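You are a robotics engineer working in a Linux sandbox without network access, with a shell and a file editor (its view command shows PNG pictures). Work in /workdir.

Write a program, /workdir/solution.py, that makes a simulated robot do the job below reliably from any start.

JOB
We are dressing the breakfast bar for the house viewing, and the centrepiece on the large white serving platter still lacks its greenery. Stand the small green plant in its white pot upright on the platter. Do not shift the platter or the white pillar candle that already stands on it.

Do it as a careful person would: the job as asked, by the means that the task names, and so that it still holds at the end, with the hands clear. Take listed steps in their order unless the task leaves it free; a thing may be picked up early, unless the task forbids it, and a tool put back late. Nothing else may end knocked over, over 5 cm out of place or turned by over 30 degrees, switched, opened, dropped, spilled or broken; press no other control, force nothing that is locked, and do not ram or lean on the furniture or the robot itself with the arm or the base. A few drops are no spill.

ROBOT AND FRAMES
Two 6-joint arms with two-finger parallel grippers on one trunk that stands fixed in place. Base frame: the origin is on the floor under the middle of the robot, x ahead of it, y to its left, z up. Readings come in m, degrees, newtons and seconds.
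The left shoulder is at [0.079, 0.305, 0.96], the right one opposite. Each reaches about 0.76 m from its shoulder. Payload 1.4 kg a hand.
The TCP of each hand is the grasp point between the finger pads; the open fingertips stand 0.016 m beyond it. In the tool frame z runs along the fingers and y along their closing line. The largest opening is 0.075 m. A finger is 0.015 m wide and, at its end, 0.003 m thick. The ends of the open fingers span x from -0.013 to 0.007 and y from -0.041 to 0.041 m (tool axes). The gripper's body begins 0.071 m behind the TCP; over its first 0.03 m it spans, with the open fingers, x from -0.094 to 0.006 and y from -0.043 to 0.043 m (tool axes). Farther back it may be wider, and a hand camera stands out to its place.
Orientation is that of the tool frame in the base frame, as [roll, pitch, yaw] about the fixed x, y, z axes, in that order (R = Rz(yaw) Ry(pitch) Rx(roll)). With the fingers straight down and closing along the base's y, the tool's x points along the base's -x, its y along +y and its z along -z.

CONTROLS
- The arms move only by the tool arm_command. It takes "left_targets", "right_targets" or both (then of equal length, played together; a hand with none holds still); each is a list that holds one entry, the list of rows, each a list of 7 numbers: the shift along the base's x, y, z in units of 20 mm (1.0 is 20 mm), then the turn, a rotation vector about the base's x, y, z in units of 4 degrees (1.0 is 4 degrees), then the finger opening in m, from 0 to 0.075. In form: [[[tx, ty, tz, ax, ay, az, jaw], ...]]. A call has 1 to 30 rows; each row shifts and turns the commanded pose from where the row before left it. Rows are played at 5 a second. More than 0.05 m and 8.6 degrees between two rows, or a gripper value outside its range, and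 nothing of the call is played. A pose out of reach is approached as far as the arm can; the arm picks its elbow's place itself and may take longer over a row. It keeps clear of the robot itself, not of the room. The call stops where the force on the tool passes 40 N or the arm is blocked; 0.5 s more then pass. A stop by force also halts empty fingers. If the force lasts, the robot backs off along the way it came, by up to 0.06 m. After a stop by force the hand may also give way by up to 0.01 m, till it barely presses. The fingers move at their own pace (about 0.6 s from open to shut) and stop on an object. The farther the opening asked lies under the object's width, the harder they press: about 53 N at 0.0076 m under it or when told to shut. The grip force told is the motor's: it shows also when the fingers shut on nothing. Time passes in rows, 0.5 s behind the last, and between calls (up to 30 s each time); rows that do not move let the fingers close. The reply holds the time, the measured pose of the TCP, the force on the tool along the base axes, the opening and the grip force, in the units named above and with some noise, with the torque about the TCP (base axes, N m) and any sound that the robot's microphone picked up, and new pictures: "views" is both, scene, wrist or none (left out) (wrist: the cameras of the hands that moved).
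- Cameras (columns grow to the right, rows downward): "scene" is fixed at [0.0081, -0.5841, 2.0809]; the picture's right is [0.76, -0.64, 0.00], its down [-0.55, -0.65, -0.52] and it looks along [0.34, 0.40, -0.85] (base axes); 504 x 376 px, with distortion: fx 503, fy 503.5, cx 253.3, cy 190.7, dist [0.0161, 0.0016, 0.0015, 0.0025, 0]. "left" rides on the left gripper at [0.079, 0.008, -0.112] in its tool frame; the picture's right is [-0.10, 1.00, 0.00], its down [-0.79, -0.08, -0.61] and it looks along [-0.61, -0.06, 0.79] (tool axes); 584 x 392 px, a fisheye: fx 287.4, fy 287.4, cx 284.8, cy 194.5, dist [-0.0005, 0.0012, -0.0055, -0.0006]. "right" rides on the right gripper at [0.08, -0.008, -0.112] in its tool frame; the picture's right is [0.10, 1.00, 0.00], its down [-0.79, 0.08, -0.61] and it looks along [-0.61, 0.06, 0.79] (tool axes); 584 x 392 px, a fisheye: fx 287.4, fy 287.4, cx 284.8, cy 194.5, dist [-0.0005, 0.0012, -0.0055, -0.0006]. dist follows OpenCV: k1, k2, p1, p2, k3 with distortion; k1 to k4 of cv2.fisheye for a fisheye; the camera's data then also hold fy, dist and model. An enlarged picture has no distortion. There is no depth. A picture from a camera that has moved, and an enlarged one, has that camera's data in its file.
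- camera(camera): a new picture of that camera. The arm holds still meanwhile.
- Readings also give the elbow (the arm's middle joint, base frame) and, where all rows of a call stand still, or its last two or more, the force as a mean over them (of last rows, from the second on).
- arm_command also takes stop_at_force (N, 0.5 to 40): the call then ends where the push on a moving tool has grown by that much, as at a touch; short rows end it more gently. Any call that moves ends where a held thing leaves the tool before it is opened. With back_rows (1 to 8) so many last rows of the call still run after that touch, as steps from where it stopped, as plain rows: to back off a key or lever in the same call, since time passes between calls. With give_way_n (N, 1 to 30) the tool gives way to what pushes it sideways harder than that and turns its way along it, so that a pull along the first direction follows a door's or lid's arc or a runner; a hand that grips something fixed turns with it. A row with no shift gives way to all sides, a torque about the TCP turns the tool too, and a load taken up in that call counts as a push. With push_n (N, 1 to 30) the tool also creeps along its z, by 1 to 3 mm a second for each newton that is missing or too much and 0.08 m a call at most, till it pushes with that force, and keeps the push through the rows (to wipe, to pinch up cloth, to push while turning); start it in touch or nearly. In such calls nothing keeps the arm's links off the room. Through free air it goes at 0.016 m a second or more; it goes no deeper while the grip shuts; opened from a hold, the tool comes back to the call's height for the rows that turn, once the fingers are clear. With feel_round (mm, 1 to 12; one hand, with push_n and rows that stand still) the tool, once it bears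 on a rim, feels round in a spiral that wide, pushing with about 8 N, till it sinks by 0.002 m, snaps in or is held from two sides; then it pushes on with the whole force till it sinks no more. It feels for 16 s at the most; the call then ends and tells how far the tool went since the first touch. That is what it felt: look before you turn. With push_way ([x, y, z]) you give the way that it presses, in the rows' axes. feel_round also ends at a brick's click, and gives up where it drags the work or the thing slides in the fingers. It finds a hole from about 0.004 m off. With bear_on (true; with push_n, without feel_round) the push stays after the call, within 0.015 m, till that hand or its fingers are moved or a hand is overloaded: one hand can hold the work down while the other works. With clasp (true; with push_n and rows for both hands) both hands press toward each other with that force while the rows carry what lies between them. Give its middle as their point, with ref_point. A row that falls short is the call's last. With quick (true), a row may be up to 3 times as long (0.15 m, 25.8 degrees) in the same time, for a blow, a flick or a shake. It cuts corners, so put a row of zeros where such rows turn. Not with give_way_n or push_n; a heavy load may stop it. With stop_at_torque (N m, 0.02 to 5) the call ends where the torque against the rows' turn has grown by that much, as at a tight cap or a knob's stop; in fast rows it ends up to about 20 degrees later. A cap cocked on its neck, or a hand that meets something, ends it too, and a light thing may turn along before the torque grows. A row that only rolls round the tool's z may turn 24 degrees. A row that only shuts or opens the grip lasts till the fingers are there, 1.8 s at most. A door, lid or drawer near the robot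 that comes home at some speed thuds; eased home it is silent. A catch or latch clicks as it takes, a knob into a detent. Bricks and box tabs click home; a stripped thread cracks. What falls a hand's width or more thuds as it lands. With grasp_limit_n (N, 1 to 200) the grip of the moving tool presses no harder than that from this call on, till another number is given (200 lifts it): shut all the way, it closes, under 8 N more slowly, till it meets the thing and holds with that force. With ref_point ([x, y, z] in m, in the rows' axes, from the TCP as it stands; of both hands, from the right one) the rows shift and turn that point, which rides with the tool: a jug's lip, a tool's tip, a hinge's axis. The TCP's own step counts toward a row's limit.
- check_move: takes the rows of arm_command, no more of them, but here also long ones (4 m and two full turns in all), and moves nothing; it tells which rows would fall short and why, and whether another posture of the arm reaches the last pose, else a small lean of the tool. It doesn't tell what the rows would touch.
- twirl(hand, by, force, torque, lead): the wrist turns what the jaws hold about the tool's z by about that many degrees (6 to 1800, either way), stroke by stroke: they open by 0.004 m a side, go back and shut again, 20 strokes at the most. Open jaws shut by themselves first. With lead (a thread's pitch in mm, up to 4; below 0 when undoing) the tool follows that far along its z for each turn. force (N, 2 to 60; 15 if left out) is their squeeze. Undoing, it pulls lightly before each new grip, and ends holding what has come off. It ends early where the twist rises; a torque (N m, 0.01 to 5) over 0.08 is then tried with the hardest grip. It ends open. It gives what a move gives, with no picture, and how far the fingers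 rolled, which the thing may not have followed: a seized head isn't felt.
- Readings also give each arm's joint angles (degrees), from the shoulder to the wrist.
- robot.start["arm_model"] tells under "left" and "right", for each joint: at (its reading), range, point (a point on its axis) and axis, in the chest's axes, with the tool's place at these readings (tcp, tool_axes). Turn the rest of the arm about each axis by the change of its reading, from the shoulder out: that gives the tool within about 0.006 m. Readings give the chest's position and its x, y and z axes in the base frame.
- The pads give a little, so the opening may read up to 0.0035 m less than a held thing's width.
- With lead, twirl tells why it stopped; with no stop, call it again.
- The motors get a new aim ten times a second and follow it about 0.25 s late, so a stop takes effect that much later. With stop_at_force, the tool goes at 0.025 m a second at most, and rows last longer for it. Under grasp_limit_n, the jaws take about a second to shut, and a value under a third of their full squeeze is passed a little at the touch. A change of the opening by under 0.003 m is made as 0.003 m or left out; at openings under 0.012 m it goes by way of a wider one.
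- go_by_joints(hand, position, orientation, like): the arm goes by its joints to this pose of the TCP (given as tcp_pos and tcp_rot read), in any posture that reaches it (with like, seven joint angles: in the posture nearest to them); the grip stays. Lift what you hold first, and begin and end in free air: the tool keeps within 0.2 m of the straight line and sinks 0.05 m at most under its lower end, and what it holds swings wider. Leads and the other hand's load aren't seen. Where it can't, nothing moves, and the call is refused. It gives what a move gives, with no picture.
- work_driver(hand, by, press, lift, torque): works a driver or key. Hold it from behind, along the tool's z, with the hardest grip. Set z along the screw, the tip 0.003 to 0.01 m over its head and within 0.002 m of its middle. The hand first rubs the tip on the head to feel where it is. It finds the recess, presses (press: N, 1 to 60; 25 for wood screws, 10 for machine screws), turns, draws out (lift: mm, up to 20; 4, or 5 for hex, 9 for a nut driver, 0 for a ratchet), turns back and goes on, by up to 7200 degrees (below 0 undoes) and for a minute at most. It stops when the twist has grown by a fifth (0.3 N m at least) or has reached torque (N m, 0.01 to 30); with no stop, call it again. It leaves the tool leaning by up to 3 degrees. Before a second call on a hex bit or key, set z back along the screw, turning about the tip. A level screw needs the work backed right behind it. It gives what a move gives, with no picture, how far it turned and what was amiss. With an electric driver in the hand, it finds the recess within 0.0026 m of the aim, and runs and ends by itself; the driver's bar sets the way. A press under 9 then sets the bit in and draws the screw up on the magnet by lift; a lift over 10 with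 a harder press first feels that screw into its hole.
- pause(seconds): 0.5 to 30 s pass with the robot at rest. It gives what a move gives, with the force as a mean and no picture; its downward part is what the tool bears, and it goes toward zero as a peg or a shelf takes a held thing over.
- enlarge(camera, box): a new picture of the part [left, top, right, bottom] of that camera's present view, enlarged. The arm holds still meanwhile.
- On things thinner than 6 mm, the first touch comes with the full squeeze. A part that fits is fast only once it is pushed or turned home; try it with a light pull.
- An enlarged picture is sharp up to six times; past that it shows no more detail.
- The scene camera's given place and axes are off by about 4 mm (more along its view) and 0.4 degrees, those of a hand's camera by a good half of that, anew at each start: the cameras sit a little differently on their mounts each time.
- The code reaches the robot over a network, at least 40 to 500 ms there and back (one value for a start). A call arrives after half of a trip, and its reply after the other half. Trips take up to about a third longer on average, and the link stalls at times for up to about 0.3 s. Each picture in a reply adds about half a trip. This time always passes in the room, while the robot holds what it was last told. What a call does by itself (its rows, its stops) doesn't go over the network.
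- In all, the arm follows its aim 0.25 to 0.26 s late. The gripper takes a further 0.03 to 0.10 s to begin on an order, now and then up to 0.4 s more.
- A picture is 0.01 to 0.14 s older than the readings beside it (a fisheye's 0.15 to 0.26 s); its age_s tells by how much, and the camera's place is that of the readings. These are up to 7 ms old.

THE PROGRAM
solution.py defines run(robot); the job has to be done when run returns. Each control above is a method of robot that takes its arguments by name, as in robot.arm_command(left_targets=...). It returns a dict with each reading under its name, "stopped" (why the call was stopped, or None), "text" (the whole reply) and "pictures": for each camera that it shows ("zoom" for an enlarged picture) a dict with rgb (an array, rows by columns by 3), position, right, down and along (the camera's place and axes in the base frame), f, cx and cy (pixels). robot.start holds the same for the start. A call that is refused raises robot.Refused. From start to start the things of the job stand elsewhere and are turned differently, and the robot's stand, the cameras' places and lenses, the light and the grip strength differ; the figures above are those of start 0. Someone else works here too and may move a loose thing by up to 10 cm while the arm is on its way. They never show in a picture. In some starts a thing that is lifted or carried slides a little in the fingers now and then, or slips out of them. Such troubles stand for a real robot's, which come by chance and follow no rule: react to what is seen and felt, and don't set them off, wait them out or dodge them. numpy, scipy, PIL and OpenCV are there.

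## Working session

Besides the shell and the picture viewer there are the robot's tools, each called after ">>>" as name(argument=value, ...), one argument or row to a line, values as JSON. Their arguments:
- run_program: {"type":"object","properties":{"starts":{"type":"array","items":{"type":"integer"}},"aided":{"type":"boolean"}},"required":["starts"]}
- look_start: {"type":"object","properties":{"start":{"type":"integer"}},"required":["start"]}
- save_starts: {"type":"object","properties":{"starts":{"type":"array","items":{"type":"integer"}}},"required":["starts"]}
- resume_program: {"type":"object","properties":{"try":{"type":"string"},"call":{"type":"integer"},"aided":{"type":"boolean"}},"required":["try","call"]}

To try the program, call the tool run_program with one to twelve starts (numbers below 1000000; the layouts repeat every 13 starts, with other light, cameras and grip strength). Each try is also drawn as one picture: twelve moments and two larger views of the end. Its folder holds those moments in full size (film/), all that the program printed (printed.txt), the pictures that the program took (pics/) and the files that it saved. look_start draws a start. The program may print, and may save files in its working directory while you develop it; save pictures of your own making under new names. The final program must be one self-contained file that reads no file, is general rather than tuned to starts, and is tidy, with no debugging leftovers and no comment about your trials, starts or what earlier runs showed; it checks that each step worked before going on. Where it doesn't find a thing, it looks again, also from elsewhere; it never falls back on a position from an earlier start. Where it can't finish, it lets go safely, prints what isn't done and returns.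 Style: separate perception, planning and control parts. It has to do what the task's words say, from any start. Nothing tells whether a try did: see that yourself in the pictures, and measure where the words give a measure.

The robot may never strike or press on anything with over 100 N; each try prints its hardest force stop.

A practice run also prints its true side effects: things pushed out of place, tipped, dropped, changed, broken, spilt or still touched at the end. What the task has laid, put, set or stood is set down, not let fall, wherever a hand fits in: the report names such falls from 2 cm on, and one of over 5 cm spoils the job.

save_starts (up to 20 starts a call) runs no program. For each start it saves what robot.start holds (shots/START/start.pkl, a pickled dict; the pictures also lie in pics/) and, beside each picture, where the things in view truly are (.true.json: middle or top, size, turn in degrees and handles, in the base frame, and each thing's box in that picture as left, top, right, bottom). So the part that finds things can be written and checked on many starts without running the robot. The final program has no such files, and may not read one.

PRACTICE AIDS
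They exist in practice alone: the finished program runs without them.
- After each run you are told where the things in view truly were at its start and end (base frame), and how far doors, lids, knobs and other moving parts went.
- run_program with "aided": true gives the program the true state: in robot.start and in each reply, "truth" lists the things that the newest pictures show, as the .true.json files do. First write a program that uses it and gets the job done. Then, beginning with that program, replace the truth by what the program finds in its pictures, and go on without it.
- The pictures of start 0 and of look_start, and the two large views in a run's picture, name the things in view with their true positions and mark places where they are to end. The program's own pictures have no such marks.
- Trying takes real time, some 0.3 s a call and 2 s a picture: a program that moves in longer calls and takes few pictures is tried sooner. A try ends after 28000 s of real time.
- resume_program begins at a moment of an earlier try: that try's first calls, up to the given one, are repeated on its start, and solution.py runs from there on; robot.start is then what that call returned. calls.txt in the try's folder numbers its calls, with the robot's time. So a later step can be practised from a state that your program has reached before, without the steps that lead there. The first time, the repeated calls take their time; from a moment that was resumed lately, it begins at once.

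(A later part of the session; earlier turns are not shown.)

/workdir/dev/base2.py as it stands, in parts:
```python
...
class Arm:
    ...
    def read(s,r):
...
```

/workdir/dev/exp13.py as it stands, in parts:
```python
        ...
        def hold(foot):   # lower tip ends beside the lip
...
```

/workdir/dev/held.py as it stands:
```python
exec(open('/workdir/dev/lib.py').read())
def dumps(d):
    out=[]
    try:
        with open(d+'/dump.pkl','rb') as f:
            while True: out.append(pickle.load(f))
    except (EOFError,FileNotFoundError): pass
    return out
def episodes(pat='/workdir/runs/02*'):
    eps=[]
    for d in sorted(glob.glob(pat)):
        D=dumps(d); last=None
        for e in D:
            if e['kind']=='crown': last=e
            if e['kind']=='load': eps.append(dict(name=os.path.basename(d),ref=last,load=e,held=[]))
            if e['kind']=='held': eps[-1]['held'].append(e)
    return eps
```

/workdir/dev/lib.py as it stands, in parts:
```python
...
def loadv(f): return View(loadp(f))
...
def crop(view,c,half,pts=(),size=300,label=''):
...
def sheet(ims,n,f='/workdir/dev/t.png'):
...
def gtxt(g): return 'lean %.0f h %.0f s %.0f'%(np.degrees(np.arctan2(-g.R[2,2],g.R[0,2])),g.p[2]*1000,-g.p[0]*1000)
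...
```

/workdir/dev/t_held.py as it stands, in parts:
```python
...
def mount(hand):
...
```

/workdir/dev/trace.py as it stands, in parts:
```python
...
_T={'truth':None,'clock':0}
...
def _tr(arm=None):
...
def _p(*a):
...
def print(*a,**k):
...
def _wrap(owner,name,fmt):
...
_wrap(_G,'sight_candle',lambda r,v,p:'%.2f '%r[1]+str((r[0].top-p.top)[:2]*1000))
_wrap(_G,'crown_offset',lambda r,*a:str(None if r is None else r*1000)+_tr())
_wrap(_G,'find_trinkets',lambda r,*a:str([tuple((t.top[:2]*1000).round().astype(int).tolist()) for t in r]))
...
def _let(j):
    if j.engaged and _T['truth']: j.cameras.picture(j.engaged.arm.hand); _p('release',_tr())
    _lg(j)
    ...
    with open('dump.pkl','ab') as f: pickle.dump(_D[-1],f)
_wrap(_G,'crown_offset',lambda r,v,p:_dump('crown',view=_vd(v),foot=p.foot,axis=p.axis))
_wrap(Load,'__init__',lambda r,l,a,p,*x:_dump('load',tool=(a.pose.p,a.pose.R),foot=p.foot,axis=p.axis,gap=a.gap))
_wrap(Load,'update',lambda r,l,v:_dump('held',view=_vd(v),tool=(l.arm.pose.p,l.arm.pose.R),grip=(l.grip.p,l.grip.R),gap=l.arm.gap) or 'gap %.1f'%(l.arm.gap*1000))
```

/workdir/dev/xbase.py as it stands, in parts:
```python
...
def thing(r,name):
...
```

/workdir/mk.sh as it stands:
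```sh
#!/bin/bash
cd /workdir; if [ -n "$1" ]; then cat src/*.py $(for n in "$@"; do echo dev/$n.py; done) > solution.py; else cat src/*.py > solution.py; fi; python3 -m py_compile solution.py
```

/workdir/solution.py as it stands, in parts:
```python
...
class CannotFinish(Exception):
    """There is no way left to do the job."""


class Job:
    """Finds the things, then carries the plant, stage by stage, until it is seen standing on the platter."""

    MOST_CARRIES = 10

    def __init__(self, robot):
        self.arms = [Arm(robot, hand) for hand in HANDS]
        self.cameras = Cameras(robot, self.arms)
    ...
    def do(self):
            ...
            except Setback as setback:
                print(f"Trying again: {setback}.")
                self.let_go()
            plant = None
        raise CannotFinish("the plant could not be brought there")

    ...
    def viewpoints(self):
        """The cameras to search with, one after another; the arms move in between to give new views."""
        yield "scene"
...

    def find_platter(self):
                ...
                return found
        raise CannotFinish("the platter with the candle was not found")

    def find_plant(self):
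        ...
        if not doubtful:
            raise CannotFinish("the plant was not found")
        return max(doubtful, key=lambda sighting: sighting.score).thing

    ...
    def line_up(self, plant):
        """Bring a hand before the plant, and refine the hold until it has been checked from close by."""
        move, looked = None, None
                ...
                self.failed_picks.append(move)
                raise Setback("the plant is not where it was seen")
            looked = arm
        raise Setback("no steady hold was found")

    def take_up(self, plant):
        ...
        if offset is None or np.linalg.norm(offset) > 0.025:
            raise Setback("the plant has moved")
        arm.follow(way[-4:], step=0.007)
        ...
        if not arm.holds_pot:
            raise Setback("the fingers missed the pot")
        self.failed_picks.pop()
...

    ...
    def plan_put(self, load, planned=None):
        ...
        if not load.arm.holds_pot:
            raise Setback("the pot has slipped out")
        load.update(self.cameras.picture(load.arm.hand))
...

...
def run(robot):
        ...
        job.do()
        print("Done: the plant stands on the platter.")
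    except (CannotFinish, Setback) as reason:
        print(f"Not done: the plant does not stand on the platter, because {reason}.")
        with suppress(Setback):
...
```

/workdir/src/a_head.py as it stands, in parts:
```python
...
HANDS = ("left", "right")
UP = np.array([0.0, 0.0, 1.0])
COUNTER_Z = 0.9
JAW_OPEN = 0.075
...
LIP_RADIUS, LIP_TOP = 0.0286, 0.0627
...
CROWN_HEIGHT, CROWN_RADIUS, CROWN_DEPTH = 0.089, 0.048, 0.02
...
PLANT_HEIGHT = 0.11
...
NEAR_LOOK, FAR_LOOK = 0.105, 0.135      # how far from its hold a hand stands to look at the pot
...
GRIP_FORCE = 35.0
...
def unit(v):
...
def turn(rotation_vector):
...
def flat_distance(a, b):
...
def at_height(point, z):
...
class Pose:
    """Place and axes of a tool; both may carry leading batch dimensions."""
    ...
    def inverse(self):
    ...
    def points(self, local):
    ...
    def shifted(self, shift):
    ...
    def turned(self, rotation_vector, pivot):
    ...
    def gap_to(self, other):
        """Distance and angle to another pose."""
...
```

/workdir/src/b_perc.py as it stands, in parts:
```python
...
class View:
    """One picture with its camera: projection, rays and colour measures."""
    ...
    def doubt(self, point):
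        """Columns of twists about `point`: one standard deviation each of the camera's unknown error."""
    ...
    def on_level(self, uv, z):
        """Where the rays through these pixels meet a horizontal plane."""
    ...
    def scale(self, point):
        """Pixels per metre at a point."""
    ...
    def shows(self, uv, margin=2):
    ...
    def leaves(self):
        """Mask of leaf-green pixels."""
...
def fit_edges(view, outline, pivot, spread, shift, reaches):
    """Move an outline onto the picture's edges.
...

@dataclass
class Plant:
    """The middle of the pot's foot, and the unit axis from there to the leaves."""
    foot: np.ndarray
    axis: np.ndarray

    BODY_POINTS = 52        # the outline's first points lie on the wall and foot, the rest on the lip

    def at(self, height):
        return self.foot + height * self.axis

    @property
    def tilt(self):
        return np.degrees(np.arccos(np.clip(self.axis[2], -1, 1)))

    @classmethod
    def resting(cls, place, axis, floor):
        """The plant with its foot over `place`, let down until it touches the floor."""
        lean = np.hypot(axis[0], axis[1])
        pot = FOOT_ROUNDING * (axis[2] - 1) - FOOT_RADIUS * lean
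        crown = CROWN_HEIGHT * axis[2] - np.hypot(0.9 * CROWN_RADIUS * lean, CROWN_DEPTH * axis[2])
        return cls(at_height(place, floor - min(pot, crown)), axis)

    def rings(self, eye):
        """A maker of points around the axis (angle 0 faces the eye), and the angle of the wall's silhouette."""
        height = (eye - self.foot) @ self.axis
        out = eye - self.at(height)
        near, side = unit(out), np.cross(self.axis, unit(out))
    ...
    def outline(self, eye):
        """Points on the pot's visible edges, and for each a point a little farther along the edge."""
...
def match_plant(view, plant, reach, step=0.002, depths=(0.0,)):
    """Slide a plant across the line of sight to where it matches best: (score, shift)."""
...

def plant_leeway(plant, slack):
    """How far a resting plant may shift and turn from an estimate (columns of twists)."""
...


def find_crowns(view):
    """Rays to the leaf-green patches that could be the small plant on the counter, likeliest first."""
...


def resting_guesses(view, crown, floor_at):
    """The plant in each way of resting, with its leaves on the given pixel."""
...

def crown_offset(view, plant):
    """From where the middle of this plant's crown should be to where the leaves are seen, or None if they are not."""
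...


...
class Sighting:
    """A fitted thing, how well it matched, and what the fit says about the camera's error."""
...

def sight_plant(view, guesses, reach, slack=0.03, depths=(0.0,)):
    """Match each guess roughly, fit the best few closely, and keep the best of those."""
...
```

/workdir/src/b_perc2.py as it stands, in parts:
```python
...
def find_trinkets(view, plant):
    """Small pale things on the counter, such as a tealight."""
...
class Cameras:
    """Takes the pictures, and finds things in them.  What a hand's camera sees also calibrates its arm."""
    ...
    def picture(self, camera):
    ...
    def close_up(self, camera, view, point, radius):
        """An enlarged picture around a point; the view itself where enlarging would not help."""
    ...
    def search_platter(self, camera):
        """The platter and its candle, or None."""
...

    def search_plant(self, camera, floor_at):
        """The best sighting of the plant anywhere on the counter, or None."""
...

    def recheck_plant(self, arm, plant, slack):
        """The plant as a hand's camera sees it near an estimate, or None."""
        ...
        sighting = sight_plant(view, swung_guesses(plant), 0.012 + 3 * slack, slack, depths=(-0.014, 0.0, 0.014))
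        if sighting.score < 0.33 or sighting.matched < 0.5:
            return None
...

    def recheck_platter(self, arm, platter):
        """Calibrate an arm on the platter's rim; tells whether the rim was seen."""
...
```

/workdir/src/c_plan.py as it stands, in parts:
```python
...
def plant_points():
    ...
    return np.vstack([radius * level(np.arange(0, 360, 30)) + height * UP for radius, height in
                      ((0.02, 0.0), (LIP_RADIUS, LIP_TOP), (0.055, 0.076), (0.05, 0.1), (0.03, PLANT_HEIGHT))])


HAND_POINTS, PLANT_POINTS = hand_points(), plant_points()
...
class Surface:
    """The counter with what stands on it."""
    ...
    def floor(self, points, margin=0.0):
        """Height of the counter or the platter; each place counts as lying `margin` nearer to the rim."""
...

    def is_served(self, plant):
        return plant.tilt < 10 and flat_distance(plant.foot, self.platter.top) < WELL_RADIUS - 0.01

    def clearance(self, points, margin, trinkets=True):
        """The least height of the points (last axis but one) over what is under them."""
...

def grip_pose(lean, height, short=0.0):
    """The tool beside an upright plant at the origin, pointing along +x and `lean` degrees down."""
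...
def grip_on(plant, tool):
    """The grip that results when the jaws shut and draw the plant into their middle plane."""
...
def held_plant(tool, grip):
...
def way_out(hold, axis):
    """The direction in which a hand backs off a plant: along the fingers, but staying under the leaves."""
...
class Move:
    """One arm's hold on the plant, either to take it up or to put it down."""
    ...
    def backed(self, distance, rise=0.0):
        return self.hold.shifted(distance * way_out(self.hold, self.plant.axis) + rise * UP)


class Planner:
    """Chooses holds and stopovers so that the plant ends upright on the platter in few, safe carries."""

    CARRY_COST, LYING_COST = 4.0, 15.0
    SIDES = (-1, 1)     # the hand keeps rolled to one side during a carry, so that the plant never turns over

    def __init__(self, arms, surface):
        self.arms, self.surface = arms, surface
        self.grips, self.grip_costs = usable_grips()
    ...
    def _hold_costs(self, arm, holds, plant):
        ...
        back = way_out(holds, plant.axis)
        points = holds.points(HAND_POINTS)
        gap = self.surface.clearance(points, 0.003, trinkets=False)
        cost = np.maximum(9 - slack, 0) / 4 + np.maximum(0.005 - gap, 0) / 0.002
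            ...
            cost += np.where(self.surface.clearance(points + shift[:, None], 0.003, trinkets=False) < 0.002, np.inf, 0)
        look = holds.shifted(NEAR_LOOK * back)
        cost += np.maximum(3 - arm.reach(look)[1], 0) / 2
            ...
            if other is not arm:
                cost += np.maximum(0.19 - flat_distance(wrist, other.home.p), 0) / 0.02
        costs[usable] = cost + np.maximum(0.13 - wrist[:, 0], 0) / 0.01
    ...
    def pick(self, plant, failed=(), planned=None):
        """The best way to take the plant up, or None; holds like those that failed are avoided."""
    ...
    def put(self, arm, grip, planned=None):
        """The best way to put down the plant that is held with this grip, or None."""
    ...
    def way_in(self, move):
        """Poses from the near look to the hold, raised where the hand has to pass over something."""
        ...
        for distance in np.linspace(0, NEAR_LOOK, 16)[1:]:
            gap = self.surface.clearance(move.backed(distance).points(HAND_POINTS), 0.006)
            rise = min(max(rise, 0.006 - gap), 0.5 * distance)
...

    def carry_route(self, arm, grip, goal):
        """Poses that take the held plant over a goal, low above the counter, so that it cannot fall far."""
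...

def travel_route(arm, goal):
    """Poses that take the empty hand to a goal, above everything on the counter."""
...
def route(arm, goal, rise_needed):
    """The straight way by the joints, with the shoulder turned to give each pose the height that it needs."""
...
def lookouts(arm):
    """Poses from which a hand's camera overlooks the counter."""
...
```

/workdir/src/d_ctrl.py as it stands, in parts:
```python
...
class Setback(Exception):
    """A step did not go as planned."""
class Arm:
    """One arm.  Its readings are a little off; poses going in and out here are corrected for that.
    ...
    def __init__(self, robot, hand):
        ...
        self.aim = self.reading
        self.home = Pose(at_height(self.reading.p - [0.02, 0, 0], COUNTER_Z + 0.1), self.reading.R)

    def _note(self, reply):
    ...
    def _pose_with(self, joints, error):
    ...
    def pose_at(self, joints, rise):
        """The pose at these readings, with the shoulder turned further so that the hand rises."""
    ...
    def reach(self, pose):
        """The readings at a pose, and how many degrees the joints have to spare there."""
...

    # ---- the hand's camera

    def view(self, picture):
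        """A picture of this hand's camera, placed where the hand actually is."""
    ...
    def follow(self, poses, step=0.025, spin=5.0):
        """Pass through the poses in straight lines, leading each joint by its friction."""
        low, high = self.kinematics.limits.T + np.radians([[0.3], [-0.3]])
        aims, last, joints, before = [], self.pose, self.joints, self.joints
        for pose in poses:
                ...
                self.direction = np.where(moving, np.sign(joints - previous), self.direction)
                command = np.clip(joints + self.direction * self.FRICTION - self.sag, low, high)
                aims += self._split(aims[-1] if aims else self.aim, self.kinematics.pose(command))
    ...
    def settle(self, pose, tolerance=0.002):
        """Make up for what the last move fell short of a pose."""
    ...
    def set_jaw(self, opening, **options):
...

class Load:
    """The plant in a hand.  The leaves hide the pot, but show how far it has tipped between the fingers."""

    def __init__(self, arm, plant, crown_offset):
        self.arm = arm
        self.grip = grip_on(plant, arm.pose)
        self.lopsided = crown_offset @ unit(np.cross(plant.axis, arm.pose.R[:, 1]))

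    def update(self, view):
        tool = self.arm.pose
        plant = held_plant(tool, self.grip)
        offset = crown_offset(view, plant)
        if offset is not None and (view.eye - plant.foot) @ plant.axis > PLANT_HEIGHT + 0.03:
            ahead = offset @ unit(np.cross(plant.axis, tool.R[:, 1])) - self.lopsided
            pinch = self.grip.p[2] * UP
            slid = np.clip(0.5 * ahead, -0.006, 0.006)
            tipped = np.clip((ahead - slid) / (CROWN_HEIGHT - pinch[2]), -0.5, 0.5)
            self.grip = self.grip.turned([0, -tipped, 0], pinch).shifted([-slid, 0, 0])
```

```bash
cd /workdir && mkdir -p bak && cp -r src bak/src_ctx4 && python3 - <<'EOF'
def sub(f,a,b):
    s=open(f).read(); assert s.count(a)==1,(f,a,s.count(a)); open(f,'w').write(s.replace(a,b))
P='src/b_perc.py'
s=open(P).read()
a=s.index("def crown_offset(view, plant):"); b=s.index("@dataclass\nclass Sighting:")
s=s[:a]+'''@dataclass
class Crown:
    """How the leaves appear in a picture, compared with where a plant's crown should be."""
    offset: np.ndarray      # from the expected middle to the one that is seen
    width: float            # as a share of the full width at the expected distance
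    aspect: float           # extent down the picture over that across it


def sight_crown(view, plant):
    """The leaves at or near this plant's crown, or None."""
    middle = plant.at(CROWN_HEIGHT)
    pixel, radius = view.pixel(middle), CROWN_RADIUS * view.scale(middle)
    kernel = cv2.getStructuringElement(cv2.MORPH_ELLIPSE, (2 * int(radius / 8) + 3,) * 2)
    solid = cv2.morphologyEx(view.leaves().astype(np.uint8), cv2.MORPH_CLOSE, kernel)
    solid = cv2.morphologyEx(solid, cv2.MORPH_OPEN, kernel)
    outlines = [outline for outline in cv2.findContours(solid, cv2.RETR_EXTERNAL, cv2.CHAIN_APPROX_SIMPLE)[0]
                if cv2.pointPolygonTest(outline, tuple(map(float, pixel)), True) > -0.5 * radius]
    moments = max(map(cv2.moments, outlines), key=lambda m: m["m00"], default=None)
    if moments is None or moments["m00"] < 0.15 * np.pi * radius ** 2:
        return None
    ray = view.ray(np.array([moments["m10"], moments["m01"]]) / moments["m00"])
    across = plant.axis if abs(ray @ plant.axis) > 0.7 else ray
    return Crown(view.eye + ray * ((middle - view.eye) @ across) / (ray @ across) - middle,
                 2 * np.sqrt(moments["mu20"] / moments["m00"]) / radius, np.sqrt(moments["mu02"] / moments["mu20"]))


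'''+s[b:]
a=s.index("def sight_plant(")
s=s[:a]+'''def sight_plant(view, guesses, reach, leeway_of, depths=(0.0,)):
    """Match each guess roughly, fit the best few closely, and keep the best of those."""
    rough = sorted(((*match_plant(view, guess, reach, depths=depths), guess) for guess in guesses),
                   key=lambda trial: -trial[0])
    sightings = []
    for score, shift, guess in rough[:3]:
        if score < rough[0][0] - 0.15:
            break
        leeway = leeway_of(guess)
        spread = np.hstack([leeway, -view.doubt(guess.foot)])
        draw, covariance, matched = fit_edges(view, guess.outline, guess.foot, spread, shift, (0.004, 0.002, 0.0012))
        seen, actual = (Plant(guess.foot + twist[:3], turn(twist[3:]) @ guess.axis)
                        for twist in (spread @ draw, leeway @ draw[:6]))
        score = match_plant(view, seen, 0.0, step=0.001)[0] - 0.004 * draw @ draw
        sightings.append(Sighting(actual, score, matched, draw[6:], covariance[6:, 6:]))
    return max(sightings, key=lambda sighting: sighting.score)
'''
a=s.index("def plant_leeway("); b=s.index("def find_crowns(")
s=s[:a]+'''def resting_leeway(plant, slack=0.03):
    """How far a resting plant may shift and turn from an estimate (columns of twists)."""
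    if plant.tilt < 30:
        return np.diag([slack, slack, 0.0005, 0.003, 0.003, 0.003])
    if plant.tilt < 120:
        return np.diag([1.5 * slack, 1.5 * slack, 0.001, 0.06, 0.06, 0.3])
    return np.diag([1.5 * slack, 1.5 * slack, 0.004, 0.2, 0.2, 0.2])


def held_leeway(_plant):
    """The same for a plant between the fingers."""
    return np.diag([0.008, 0.008, 0.008, 0.12, 0.12, 0.12])


'''+s[b:]
open(P,'w').write(s)
EOF
cat > dev/t15.py <<'EOF'
exec(open('/workdir/dev/held.py').read())
def tipped(g,deg): return g.turned([0,-np.radians(deg),0],(g.p[2]+.006)*UP)
def test(name,v,T,g,true):
    v._doubt=np.zeros((6,1)); t=time.time()
    s=sight_plant(v,[held_plant(T,tipped(g,d)) for d in range(15,160,10)],.01,held_leeway,depths=(-.008,0,.008))
    c=sight_crown(v,held_plant(T,g))
    print(name,'true',true,'fit %.2f %.2f tilt %.0f'%(s.score,s.matched,s.thing.tilt),gtxt(g),'->',gtxt(grip_on(s.thing,T)),'crown',c and '%.2f %.2f'%(c.width,c.aspect),'%.1fs'%(time.time()-t))
    return crop(v,T.p,.09,[s.thing.outline(v.eye)[0]],size=360,label='%s %d/%d %.2f'%(name,true,s.thing.tilt,s.score))
ims=[]
for ep in episodes():
    P=Plant(ep['load']['foot'],ep['load']['axis']); g=grip_on(P,Pose(*ep['load']['tool'])); seen=set()
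    for h in ep['held']:
        t=h['truth']['tilt']
        if h['gap']>.03 and round(t/8) not in seen:
            seen.add(round(t/8)); im=test(ep['name'],View(h['view']),Pose(*h['tool']),g,t)
            if t>20: ims.append(im)
D=dumps('/workdir/runs/021_start105'); h=[e for e in D if e['kind']=='held'][0]; v=View(h['view']); mount=Pose(*h['tool']).inverse()@Pose(v.eye,v.axes.T)
for f in ('022','025','029','035'):
    v=loadv('/workdir/runs/019_start1/pics/%s_left.png'%f); T=Pose(v.eye,v.axes.T)@mount.inverse()
    ims.append(test('019_1 '+f,v,T,grip_pose(49,.04,.004),34))
sheet(ims,4)
EOF
python3 dev/t15.py
```

```text
020_start2 true 0 fit 0.36 0.76 tilt 85 lean 46 h 42 s 4 -> lean -39 h 54 s -9 crown 0.72 1.11 1.0s
020_start2 true 112 fit 0.69 0.87 tilt 111 lean 46 h 42 s 4 -> lean -63 h 38 s 1 crown None 0.6s
020_start3 true 6 fit 0.54 0.94 tilt 103 lean 46 h 42 s 4 -> lean -57 h 51 s -9 crown 0.79 0.91 0.7s
020_start4 true 7 fit 0.36 0.74 tilt 98 lean 49 h 39 s 4 -> lean -49 h 46 s -5 crown 0.81 0.90 0.7s
020_start5 true 1 fit 0.41 0.90 tilt 99 lean 46 h 41 s 3 -> lean -53 h 47 s -2 crown 0.76 1.07 0.7s
020_start8 true 3 fit 0.39 0.77 tilt 109 lean 49 h 39 s 3 -> lean -61 h 53 s -14 crown 0.77 1.07 0.7s
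020_start8 true 46 fit 0.79 0.95 tilt 46 lean 49 h 39 s 3 -> lean 3 h 37 s 12 crown 0.58 0.68 0.6s
020_start8 true 123 fit 0.77 0.90 tilt 124 lean 49 h 39 s 3 -> lean -75 h 31 s -4 crown None 0.7s
020_start8 true 124 fit 0.80 0.95 tilt 124 lean 49 h 39 s 3 -> lean -76 h 30 s -4 crown None 0.7s
020_start9 true 4 fit 0.50 0.80 tilt 105 lean 46 h 45 s 4 -> lean -59 h 54 s -9 crown 0.84 0.88 0.6s
021_start100 true 7 fit 0.39 0.88 tilt 105 lean 49 h 37 s 5 -> lean -56 h 43 s -6 crown 0.79 0.90 0.7s
021_start102 true 4 fit 0.42 0.88 tilt 103 lean 43 h 40 s 4 -> lean -60 h 55 s -13 crown 0.84 0.97 0.7s
021_start102 true 5 fit 0.43 0.94 tilt 103 lean 43 h 40 s 4 -> lean -61 h 54 s -6 crown 0.84 0.97 0.8s
021_start102 true 1 fit 0.36 0.81 tilt 102 lean 46 h 41 s 4 -> lean -56 h 48 s -8 crown 0.76 1.11 0.7s
021_start103 true 3 fit 0.05 0.08 tilt 25 lean 55 h 26 s 6 -> lean 30 h 25 s 2 crown 0.80 1.06 0.4s
021_start103 true 7 fit 0.09 0.17 tilt 98 lean 55 h 26 s 6 -> lean -40 h 25 s -7 crown 0.84 1.04 0.5s
021_start104 true 0 fit 0.05 0.00 tilt 16 lean 52 h 25 s 3 -> lean 37 h 24 s 1 crown 0.75 1.04 0.3s
021_start104 true 6 fit 0.25 0.50 tilt 64 lean 46 h 39 s 3 -> lean -18 h 44 s -8 crown 0.87 0.97 0.6s
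021_start105 true 2 fit 0.27 0.72 tilt 55 lean 49 h 39 s 3 -> lean -6 h 46 s -11 crown 0.79 1.02 0.6s
021_start106 true 0 fit 0.42 0.80 tilt 105 lean 49 h 38 s 4 -> lean -56 h 47 s -4 crown 0.73 1.11 0.6s
021_start106 true 6 fit 0.43 0.88 tilt 105 lean 49 h 38 s 4 -> lean -56 h 47 s -3 crown 0.74 1.11 0.6s
021_start107 true 6 fit 0.43 1.00 tilt 103 lean 46 h 41 s 4 -> lean -57 h 48 s -8 crown 0.81 0.92 0.6s
021_start108 true 7 fit 0.44 0.94 tilt 105 lean 49 h 39 s 3 -> lean -56 h 49 s -12 crown 0.80 0.91 0.6s
021_start108 true 77 fit 0.44 0.90 tilt 157 lean 40 h 45 s 3 -> lean -57 h 50 s -4 crown 0.85 0.96 0.6s
021_start108 true 5 fit 0.44 0.96 tilt 91 lean 40 h 45 s 3 -> lean -48 h 47 s -3 crown 0.85 0.95 0.6s
021_start109 true 0 fit 0.36 0.80 tilt 105 lean 49 h 38 s 4 -> lean -56 h 49 s -6 crown 0.74 1.09 0.6s
021_start109 true 79 fit 0.48 0.58 tilt 105 lean 49 h 38 s 4 -> lean -57 h 49 s -2 crown None 0.6s
021_start110 true 6 fit 0.54 0.76 tilt 107 lean 46 h 51 s 4 -> lean -61 h 64 s -3 crown 0.86 0.97 0.7s
021_start8 true 3 fit 0.31 0.79 tilt 104 lean 49 h 39 s 5 -> lean -55 h 52 s -5 crown 0.76 1.09 0.6s
019_1 022 true 34 fit 0.35 0.96 tilt 98 lean 49 h 40 s 4 -> lean -50 h 46 s -3 crown 0.80 0.99 0.7s
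019_1 025 true 34 fit 0.57 0.90 tilt 27 lean 49 h 40 s 4 -> lean 22 h 41 s 1 crown 0.66 0.78 0.7s
019_1 029 true 34 fit 0.57 0.71 tilt 100 lean 49 h 40 s 4 -> lean -56 h 48 s -6 crown 0.66 0.78 0.7s
019_1 035 true 34 fit 0.67 0.93 tilt 32 lean 49 h 40 s 4 -> lean 11 h 38 s 4 crown 0.65 0.76 0.6s
```

View /workdir/dev/t.png

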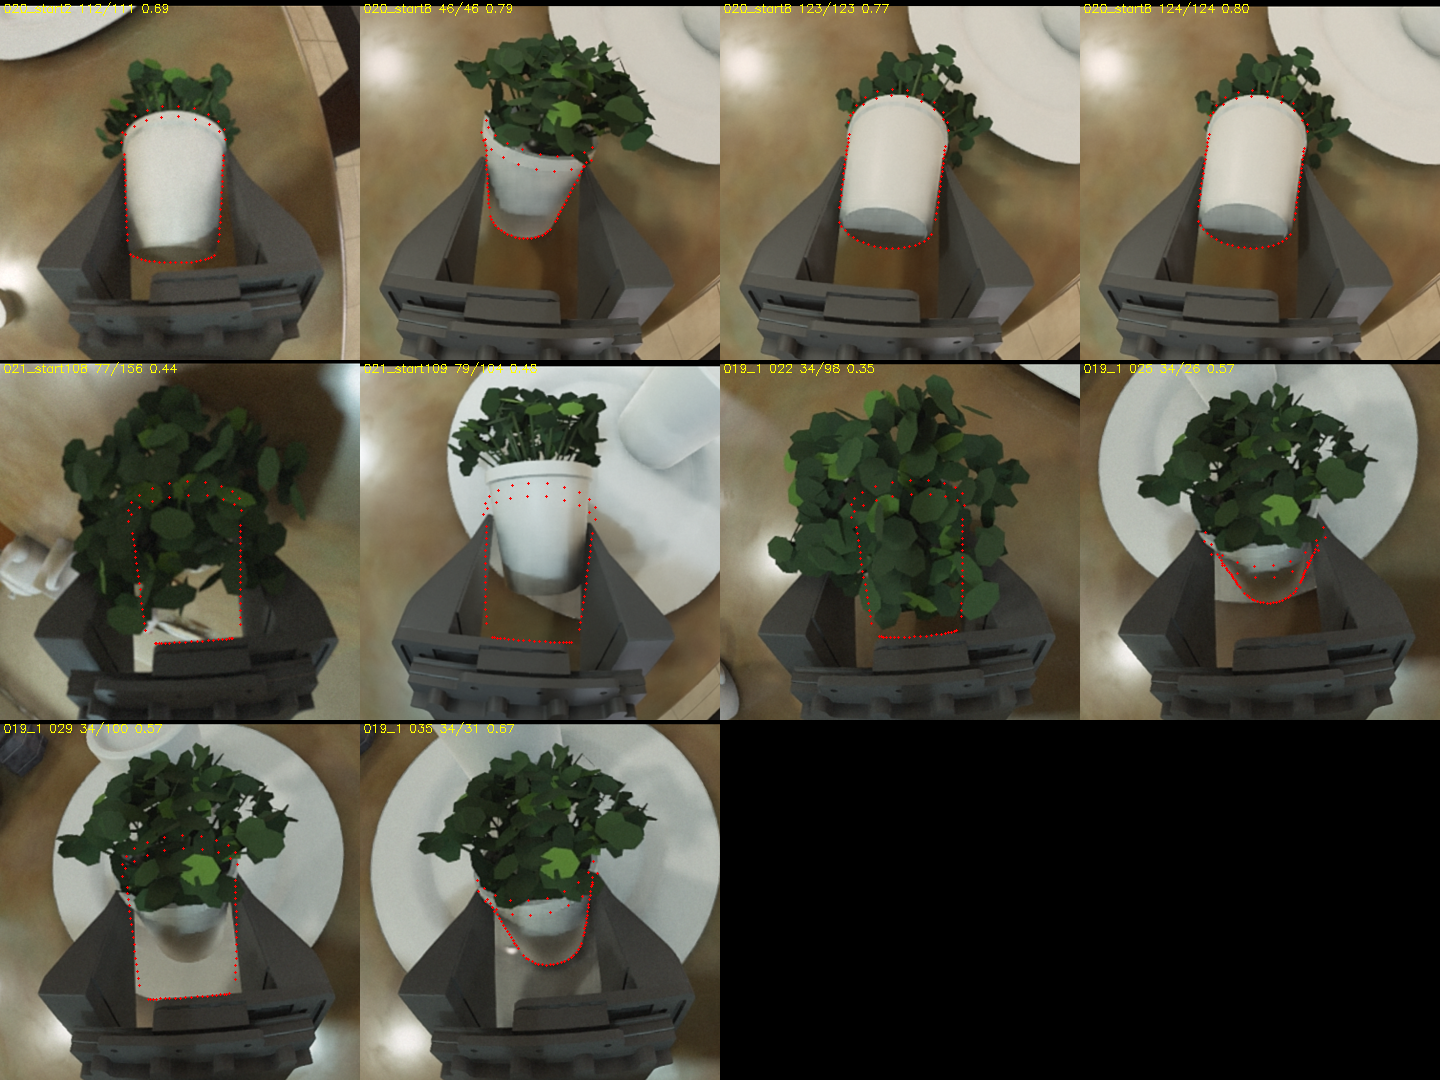

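```bash
cd /workdir && python3 - <<'EOF'
def sub(f,a,b):
    s=open(f).read(); assert s.count(a)==1,(f,a,s.count(a)); open(f,'w').write(s.replace(a,b))
def between(f,a,b,new):
    s=open(f).read(); i=s.index(a); j=s.index(b,i) if b else len(s); open(f,'w').write(s[:i]+new+s[j:])
P='src/b_perc.py'
between(P,'def held_leeway(','def find_crowns(','')
sub(P,'def resting_leeway(plant, slack=0.03):','def resting_leeway(plant, slack):')
sub(P,'def sight_plant(view, guesses, reach, leeway_of, depths=(0.0,)):','def sight_plant(view, guesses, reach, slack=0.03, depths=(0.0,)):')
sub(P,'leeway = leeway_of(guess)','leeway = resting_leeway(guess, slack)')
sub(P,'''    width: float            # as a share of the full width at the expected distance
    aspect: float           # extent down the picture over that across it
''','''    width: float            # extent across the picture, as a share of a full crown's
    height: float           # the same down the picture
''')
sub(P,'''                 2 * np.sqrt(moments["mu20"] / moments["m00"]) / radius, np.sqrt(moments["mu02"] / moments["mu20"]))''',
'''                 *(2 * np.sqrt(moments[spread] / moments["m00"]) / radius for spread in ("mu20", "mu02")))''')
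sub(P,'moments["m00"] < 0.15 * np.pi * radius ** 2','moments["m00"] < 0.08 * np.pi * radius ** 2')

P='src/b_perc2.py'
between(P,'    def search_plant(','    def recheck_plant(','''    def search_plant(self, camera, floor_at, unlikeliness):
        """The best sighting of the plant anywhere on the counter, or None."""
        view, sightings = self.picture(camera), []
        for crown in find_crowns(view)[:3]:
            place = view.on_level(crown, COUNTER_Z + 0.065)
            close = self.close_up(camera, view, place, 0.125)
            crown = min(find_crowns(close) or [close.pixel(place)],
                        key=lambda pixel: np.linalg.norm(pixel - close.pixel(place)))
            sighting = sight_plant(close, resting_guesses(close, crown, floor_at), 0.022)
            sighting.score -= unlikeliness(sighting.thing)
            if sighting.sure:
                return sighting
            sightings.append(sighting)
        return max(sightings, key=lambda sighting: sighting.score, default=None)

''')
sub(P,'if sighting.score < 0.33 or sighting.matched < 0.5:','if sighting.score < 0.3 or sighting.matched < 0.5:')

P='src/c_plan.py'
sub(P,'((0.02, 0.0), (LIP_RADIUS, LIP_TOP), (0.055, 0.076), (0.05, 0.1), (0.03, PLANT_HEIGHT))','((0.02, 0.0), (LIP_RADIUS, LIP_TOP), (0.053, 0.076), (0.048, 0.1), (0.03, PLANT_HEIGHT))')
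between(P,'    def clearance(','def grip_pose(','''    def clearance(self, points, margin, things):
        """The least height of the points (last axis but one) over the floor and the given things."""
        z = self.floor(points, margin)
        for thing in things:
            under = flat_distance(points, thing.top) < thing.radius + 0.007
            z = np.where(under, np.maximum(z, thing.top[2]), z)
        return (points[..., 2] - z).min(-1)


''')
sub(P,'''    def is_served(self, plant):''','''    @property
    def things(self):
        return self.candle, *self.trinkets

    def is_served(self, plant):''')
between(P,'        points = holds.points(HAND_POINTS)\n','        look = holds.shifted','''        points, clearance, candle = holds.points(HAND_POINTS), self.surface.clearance, [self.surface.candle]
        gap = clearance(points, 0.003, candle)
        cost = np.maximum(9 - slack, 0) / 4 + np.maximum(0.005 - gap, 0) / 0.002
        cost += np.where(gap < 0, np.inf, 0) + 3.0 * (clearance(points, 0.003, self.surface.trinkets) < 0)
        for distance, rise in ((0.02, 0.008), (0.05, 0.02), (NEAR_LOOK, 0.02)):
            shift = distance * back + rise * UP
            cost += np.where(clearance(points + shift[:, None], 0.003, candle) < 0.002, np.inf, 0)
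''')
sub(P,'cost += np.maximum(0.19 - flat_distance(wrist, other.home.p), 0) / 0.02','cost += np.maximum(0.14 - flat_distance(wrist, other.kinematics.root), 0) / 0.01\n                cost += np.maximum(0.19 - flat_distance(wrist, other.home.p), 0) / 0.02')
sub(P,'gap = self.surface.clearance(move.backed(distance).points(HAND_POINTS), 0.006)','gap = self.surface.clearance(move.backed(distance).points(HAND_POINTS), 0.006, self.surface.things)')
between(P,'    def carry_route(','def travel_route(','''    def headroom(self, pose, grip, things):
        """How far a hand and the plant in it are above what is under them."""
        return self.surface.clearance(pose.points(np.vstack([HAND_POINTS, grip.inverse().points(PLANT_POINTS)])),
                                      0.012, things)

    def carry_route(self, arm, grip, goal):
        """Poses that take the held plant over a goal, low above the counter, so that it cannot fall far."""
        def rise_needed(pose):
            arriving = flat_distance(pose.p, goal.p) < 0.025
            return 0.014 - self.headroom(pose, grip, () if arriving else self.surface.things)

        return route(arm, goal, rise_needed)


''')
sub(P,'''        return self.hold.shifted(distance * way_out(self.hold, self.plant.axis) + rise * UP)
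''','''        return self.hold.shifted(distance * way_out(self.hold, self.plant.axis) + rise * UP)

    @property
    def near_look(self):
        return self.arm.nearest(self.backed(NEAR_LOOK, 0.012))

    @property
    def far_look(self):
        far = self.backed(FAR_LOOK, 0.04)
        return self.arm.nearest(far) if self.arm.nearest(far).gap_to(far)[0] < 0.015 else self.near_look
''')

P='src/d_ctrl.py'
sub(P,'''        self.home = Pose(at_height(self.reading.p - [0.02, 0, 0], COUNTER_Z + 0.1), self.reading.R)
''','''        self.raised = Pose(at_height(self.reading.p - [0.02, 0, 0], COUNTER_Z + 0.1), self.reading.R)
        root = self.kinematics.root
        self.home = self.raised.turned(np.radians(np.copysign(28, root[1])) * UP, root)
''')
sub(P,'''    # ---- the hand's camera
''','''    def nearest(self, pose):
        """The pose itself or, where it lies beyond the joints' ranges, the one at their ends."""
        return self._pose_with(self._within_limits(self.reach(pose)[0]), self.error)

    def _within_limits(self, joints):
        return np.clip(joints, *(self.kinematics.limits.T + np.radians([[0.3], [-0.3]])))

    # ---- the hand's camera
''')
sub(P,'''        low, high = self.kinematics.limits.T + np.radians([[0.3], [-0.3]])
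''','')
sub(P,'command = np.clip(joints + self.direction * self.FRICTION - self.sag, low, high)','command = self._within_limits(joints + self.direction * self.FRICTION - self.sag)')
between(P,'class Load:',None,'''class Load:
    """The plant in a hand.  The leaves hide the pot, but show how it sits between the fingers."""

    # The crown looks lower in the hand's picture the farther the plant has tipped forward: shares, and degrees.
    TIPPING = (0.2, 0.31, 0.47, 0.65, 1.0, 1.1), (115.0, 80.0, 45.0, 32.0, 0.0, -9.0)

    def __init__(self, arm, plant, crown_before, view):
        """From the plant as it stood, its crown as seen before the fingers shut, and a view after that."""
        tool = arm.pose
        self.arm, self.joints, self.level = arm, arm.joints, tool.p[2]
        self.grip = grip_on(plant, tool)
        self.up = self.grip.R @ tool.R[2]
        held = held_plant(tool, self.grip)
        under_leaves = (view.eye - held.foot) @ held.axis > PLANT_HEIGHT + 0.03
        self.crown = sight_crown(view, held) if under_leaves else None
        if self.crown and crown_before:
            pushed = (self.crown.offset - crown_before.offset) @ unit(np.cross(held.axis, tool.R[:, 1]))
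            slid = np.clip(0.5 * pushed, -0.006, 0.006)
            tipped = np.degrees((pushed - slid) / (CROWN_HEIGHT - self.grip.p[2]))
            self.grip = self._tipped(self.grip, np.clip(tipped, -15, 15)).shifted([-slid, 0, 0])
        self.first_grip = self.grip

    @staticmethod
    def _tipped(grip, angle):
        return grip.turned([0, -np.radians(angle), 0], (grip.p[2] + 0.004) * UP)

    def update(self, view):
        """Follow the plant's tipping, and what the arm has learnt about the height at which it took hold."""
        grip = self.first_grip.shifted((self.arm.pose_at(self.joints, 0.0).p[2] - self.level) * self.up)
        if self.crown:
            crown = sight_crown(view, held_plant(self.arm.pose, self.first_grip))
            grip = self._tipped(grip, np.interp(crown.height / self.crown.height if crown else 0.0, *self.TIPPING))
        self.grip = grip
''')
EOF
cat > src/e_job.py <<'EOF'


# ================================================================== the job

class CannotFinish(Exception):
    """There is no way left to do the job."""


class Job:
    """Finds the things, then carries the plant, stage by stage, until it is seen standing on the platter."""

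    MOST_ATTEMPTS = 24
    MOST_LEGS = 30

    def __init__(self, robot):
        self.arms = [Arm(robot, hand) for hand in HANDS]
        self.cameras = Cameras(robot, self.arms)
        self.surface = self.planner = None
        self.last_place = None      # where the plant was last known to be
        self.misreadings = []       # sightings that a closer look did not bear out
        self.failed_picks = []
        self.engaged = None         # the move of a hand that has its fingers at the plant
        self.load = None

    def do(self):
        for arm in self.arms:
            arm.follow([arm.raised, arm.home])
        self.surface = Surface(*self.find_platter())
        plant = self.find_plant()
        self.surface.trinkets = find_trinkets(self.cameras.picture("scene"), plant)
        self.planner = Planner(self.arms, self.surface)
        for _ in range(self.MOST_ATTEMPTS):
            try:
                if self.carry_on(plant or self.find_plant()):
                    return
            except Setback as setback:
                print(f"Trying again: {setback}.")
                with suppress(Setback):
                    self.let_go()
            plant = None
        raise CannotFinish("the plant could not be brought there")

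    def carry_on(self, plant):
        """Bring the plant one stage on; tells whether it then stands on the platter."""
        if not self.surface.is_served(plant):
            self.take_up(plant)
            move = self.put_down()
            plant = move.plant
            if not (self.surface.is_served(plant) and self.cameras.shows_standing(move.arm.hand, plant)):
                return False
        self.park()
        return self.cameras.shows_standing("scene", plant)

    # ---- searching

    def viewpoints(self):
        """The cameras to search with, one after another; the arms move in between to give new views."""
        yield "scene"
        if out := [arm.hand for arm in self.arms if arm.is_out]:
            yield from out
            self.park()
            yield "scene"
        for arm in self.arms:
            for pose in lookouts(arm):
                self.travel(arm, pose)
                yield arm.hand

    def find_platter(self):
        for camera in self.viewpoints():
            if found := self.cameras.search_platter(camera):
                return found
        raise CannotFinish("the platter with the candle was not found")

    def unlikeliness(self, plant):
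        """What speaks against a sighting: being far from the last known place, or like an earlier misreading."""
        middle = plant.at(0.05)
        far = 0.0 if self.last_place is None else max(flat_distance(middle, self.last_place) - 0.13, 0.0)
        return far + 0.1 * sum(np.linalg.norm(middle - wrong.at(0.05)) < 0.015 and plant.axis @ wrong.axis > 0.95
                               for wrong in self.misreadings)

    def find_plant(self):
        sightings = []
        for camera in self.viewpoints():
            if sighting := self.cameras.search_plant(camera, self.surface.floor, self.unlikeliness):
                if sighting.sure:
                    return sighting.thing
                sightings.append(sighting)
        if not sightings:
            raise CannotFinish("the plant was not found")
        return max(sightings, key=lambda sighting: sighting.score + 0.2 * sighting.matched).thing

    def check_platter(self, arm):
        """Line the hand up with the platter's rim; if that is not where it was, look for the platter again."""
        if flat_distance(arm.pose.p, self.surface.platter.top) > 0.17:
            return
        if not self.cameras.recheck_platter(arm, self.surface.platter):
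            found = self.cameras.search_platter("scene")
            if found and flat_distance(found[0].top, self.surface.platter.top) > 0.02:
                self.surface.platter, self.surface.candle = found
                self.planner = Planner(self.arms, self.surface)

    # ---- moving the empty hands

    def travel(self, arm, goal):
        """Take one open hand to a pose over the counter; the other one makes room first."""
        self.park(but=arm)
        arm.jaw = JAW_OPEN
        arm.follow(travel_route(arm, goal))

    def park(self, but=None):
        for arm in self.arms:
            if arm is not but and arm.is_out:
                arm.follow(travel_route(arm, arm.home))

    def let_go(self):
        """Lower what is still carried, open the fingers gently, and back them away from the plant."""
        if not self.engaged:
            return
        arm, axis, load = self.engaged.arm, self.engaged.plant.axis, self.load
        self.engaged = self.load = None
        if load:
            self.last_place = arm.pose.p
        with suppress(Setback):
            if load and arm.holds_pot:
                axis = held_plant(arm.pose, load.grip).axis
                headroom = self.planner.headroom(arm.pose, load.grip, self.surface.things)
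                if headroom > 0.004:
                    arm.follow([arm.pose.shifted(-headroom * UP)], step=0.005)
                arm.set_jaw(arm.gap + 0.007)
        arm.set_jaw(JAW_OPEN)
        arm.follow(self.planner.way_in(Move(arm, arm.pose, Plant(arm.pose.p, axis), 0.0))[::-1], step=0.01)

    # ---- taking the plant up

    def line_up(self, plant):
        """Bring a hand before the plant, and refine the hold until it has been checked from close by."""
        move, looked, earlier_failures = None, None, list(self.failed_picks)
        for _ in range(6):
            move = self.planner.pick(plant, earlier_failures, move)
            if move is None:
                self.misreadings.append(plant)
                raise Setback("the plant seems to be out of reach")
            self.failed_picks = [*earlier_failures, move]     # until it has succeeded
            arm = move.arm
            distance, angle = arm.pose.gap_to(move.near_look)
            if looked is arm and distance < 0.02 and angle < 12:
                return move
            if looked is arm and distance < 0.09 and angle < 25:
                arm.follow([move.near_look], step=0.015)
            else:
                self.travel(arm, move.far_look)
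            seen = self.cameras.recheck_plant(arm, plant, 0.003 if looked is arm else 0.006)
            if seen is None:
                self.misreadings.append(plant)
                raise Setback("the plant is not where it was seen")
            plant, looked, self.last_place = seen, arm, seen.at(0.05)
        raise Setback("no steady hold was found")

    def take_up(self, plant):
        """Reach in under the leaves and pinch the pot."""
        self.last_place = plant.at(0.05) if self.last_place is None else self.last_place
        move = self.line_up(plant)
        arm, way = move.arm, self.planner.way_in(move)
        self.engaged = move
        arm.follow(way[:-4], step=0.012)
        view = self.cameras.picture(arm.hand)
        crown = sight_crown(view, move.plant)
        in_view = view.shows(view.pixel(move.plant.at(CROWN_HEIGHT)), margin=40)
        if in_view and (crown is None or np.linalg.norm(crown.offset) > 0.025):
            raise Setback("the plant has moved")
        arm.follow(way[-4:], step=0.007)
        arm.settle(move.hold)
        arm.set_jaw(0.0, grasp_limit_n=GRIP_FORCE)
        if not arm.holds_pot:
            raise Setback("the fingers missed the pot")
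        self.load = Load(arm, move.plant, crown, self.cameras.picture(arm.hand))
        self.failed_picks, self.misreadings = [], []

    # ---- putting it down

    def check_load(self):
        """Make sure that the pot is still held, and see how; returns the grip."""
        arm = self.load.arm
        if not arm.holds_pot:
            raise Setback("the pot has slipped out")
        self.load.update(self.cameras.picture(arm.hand))
        return self.load.grip

    def put_down(self):
        """Carry the plant in short legs to the best place for the way it is held, and set it down there."""
        arm, grip, move = self.load.arm, self.load.grip, None
        for _ in range(self.MOST_LEGS):
            move = self.planner.put(arm, grip, move)
            if move is None:
                raise Setback("the plant cannot be set down as it is held")
            way = self.planner.carry_route(arm, grip, move.hold)
            arrived = flat_distance(arm.pose.p, move.hold.p) < 0.015 and arm.pose.gap_to(move.hold)[1] < 10
            if arrived:
                arm.follow([move.hold.shifted(0.008 * UP)], step=0.008)
                arm.follow([move.hold.shifted(-0.004 * UP)], step=0.004)
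            else:
                arm.follow(way[:min(8, len(way) - 3)] if len(way) > 6 else way, step=0.015)
                self.check_platter(arm)
            before, grip = grip, self.check_load()
            if arrived and before.gap_to(grip)[1] < 12:
                self.let_go()
                return move
        raise Setback("the carry did not come to an end")


def run(robot):
    job = Job(robot)
    try:
        job.do()
        print("Done: the plant stands on the platter.")
    except (CannotFinish, Setback) as reason:
        print(f"Not done: the plant does not stand on the platter, because {reason}.")
        with suppress(Setback):
            job.let_go()
            job.park()
EOF
python3 - <<'EOF'
def sub(f,a,b):
    s=open(f).read(); assert s.count(a)==1,(f,a,s.count(a)); open(f,'w').write(s.replace(a,b))
P='/workdir/src/b_perc2.py'
sub(P,'''    def recheck_platter(''','''    def shows_standing(self, camera, plant):
        """Are the leaves where those of this standing plant belong, and as large?"""
        view = self.close_up(camera, self.picture(camera), plant.at(0.06), 0.125)
        crown = sight_crown(view, plant)
        return crown is not None and np.linalg.norm(crown.offset) < 0.03 and crown.width > 0.6

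    def recheck_platter(''')
P='/workdir/dev/trace.py'
sub(P,"_wrap(_G,'crown_offset',lambda r,*a:str(None if r is None else r*1000)+_tr())","_wrap(_G,'sight_crown',lambda r,*a:str(r and '%s w%.2f h%.2f'%(r.offset*1000,r.width,r.height))+_tr())")
sub(P,"_wrap(_G,'crown_offset',lambda r,v,p:_dump","_wrap(_G,'sight_crown',lambda r,v,p:_dump")
sub(P,"or 'gap %.1f'%(l.arm.gap*1000))","or 'gap %.1f dz %.1f tilt %.0f'%(l.arm.gap*1000,(l.arm.pose_at(l.joints,0).p[2]-l.level)*1000,held_plant(l.arm.pose,l.grip).tilt))")
sub(P,"    if j.engaged and _T['truth']: j.cameras.picture(j.engaged.arm.hand); _p('release',_tr())","    if j.engaged: a=j.engaged.arm; _p('release',_tr(),'lag %.1f'%((a.reading.p-a.aim.p)[2]*1000),'F',np.round(_T['r'].get(a.hand+'_force',0)))")
EOF
./mk.sh trace && python3 dev/t11.py
```

```text
0 table 3.7s 110 90 finite 1.0
   pick l lean 49 h 39 s 4 hd 25 pitch 48 roll 10 j6 -115 slack 2 cost 21.7 at (0.649 0.072) tilt 0/0 0.1sTraceback (most recent call last):
  File "/workdir/dev/t11.py", line 9, in <module>
    print('   pick',mtxt(m),'%.1fs'%(t1-t0)); print('   put ',mtxt(u),'gap %.0f'%(1000*S.clearance(u.hold.points(HAND_POINTS),.003)),'cand %.0f'%(1000*flat_distance(u.plant.foot,S.candle.top)),'%.1fs'%(time.time()-t1))
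                                                                                       ~~~~~~~~~~~^^^^^^^^^^^^^^^^^^^^^^^^^^^^^^^^^
TypeError: Surface.clearance() missing 1 required positional argument: 'things'
```

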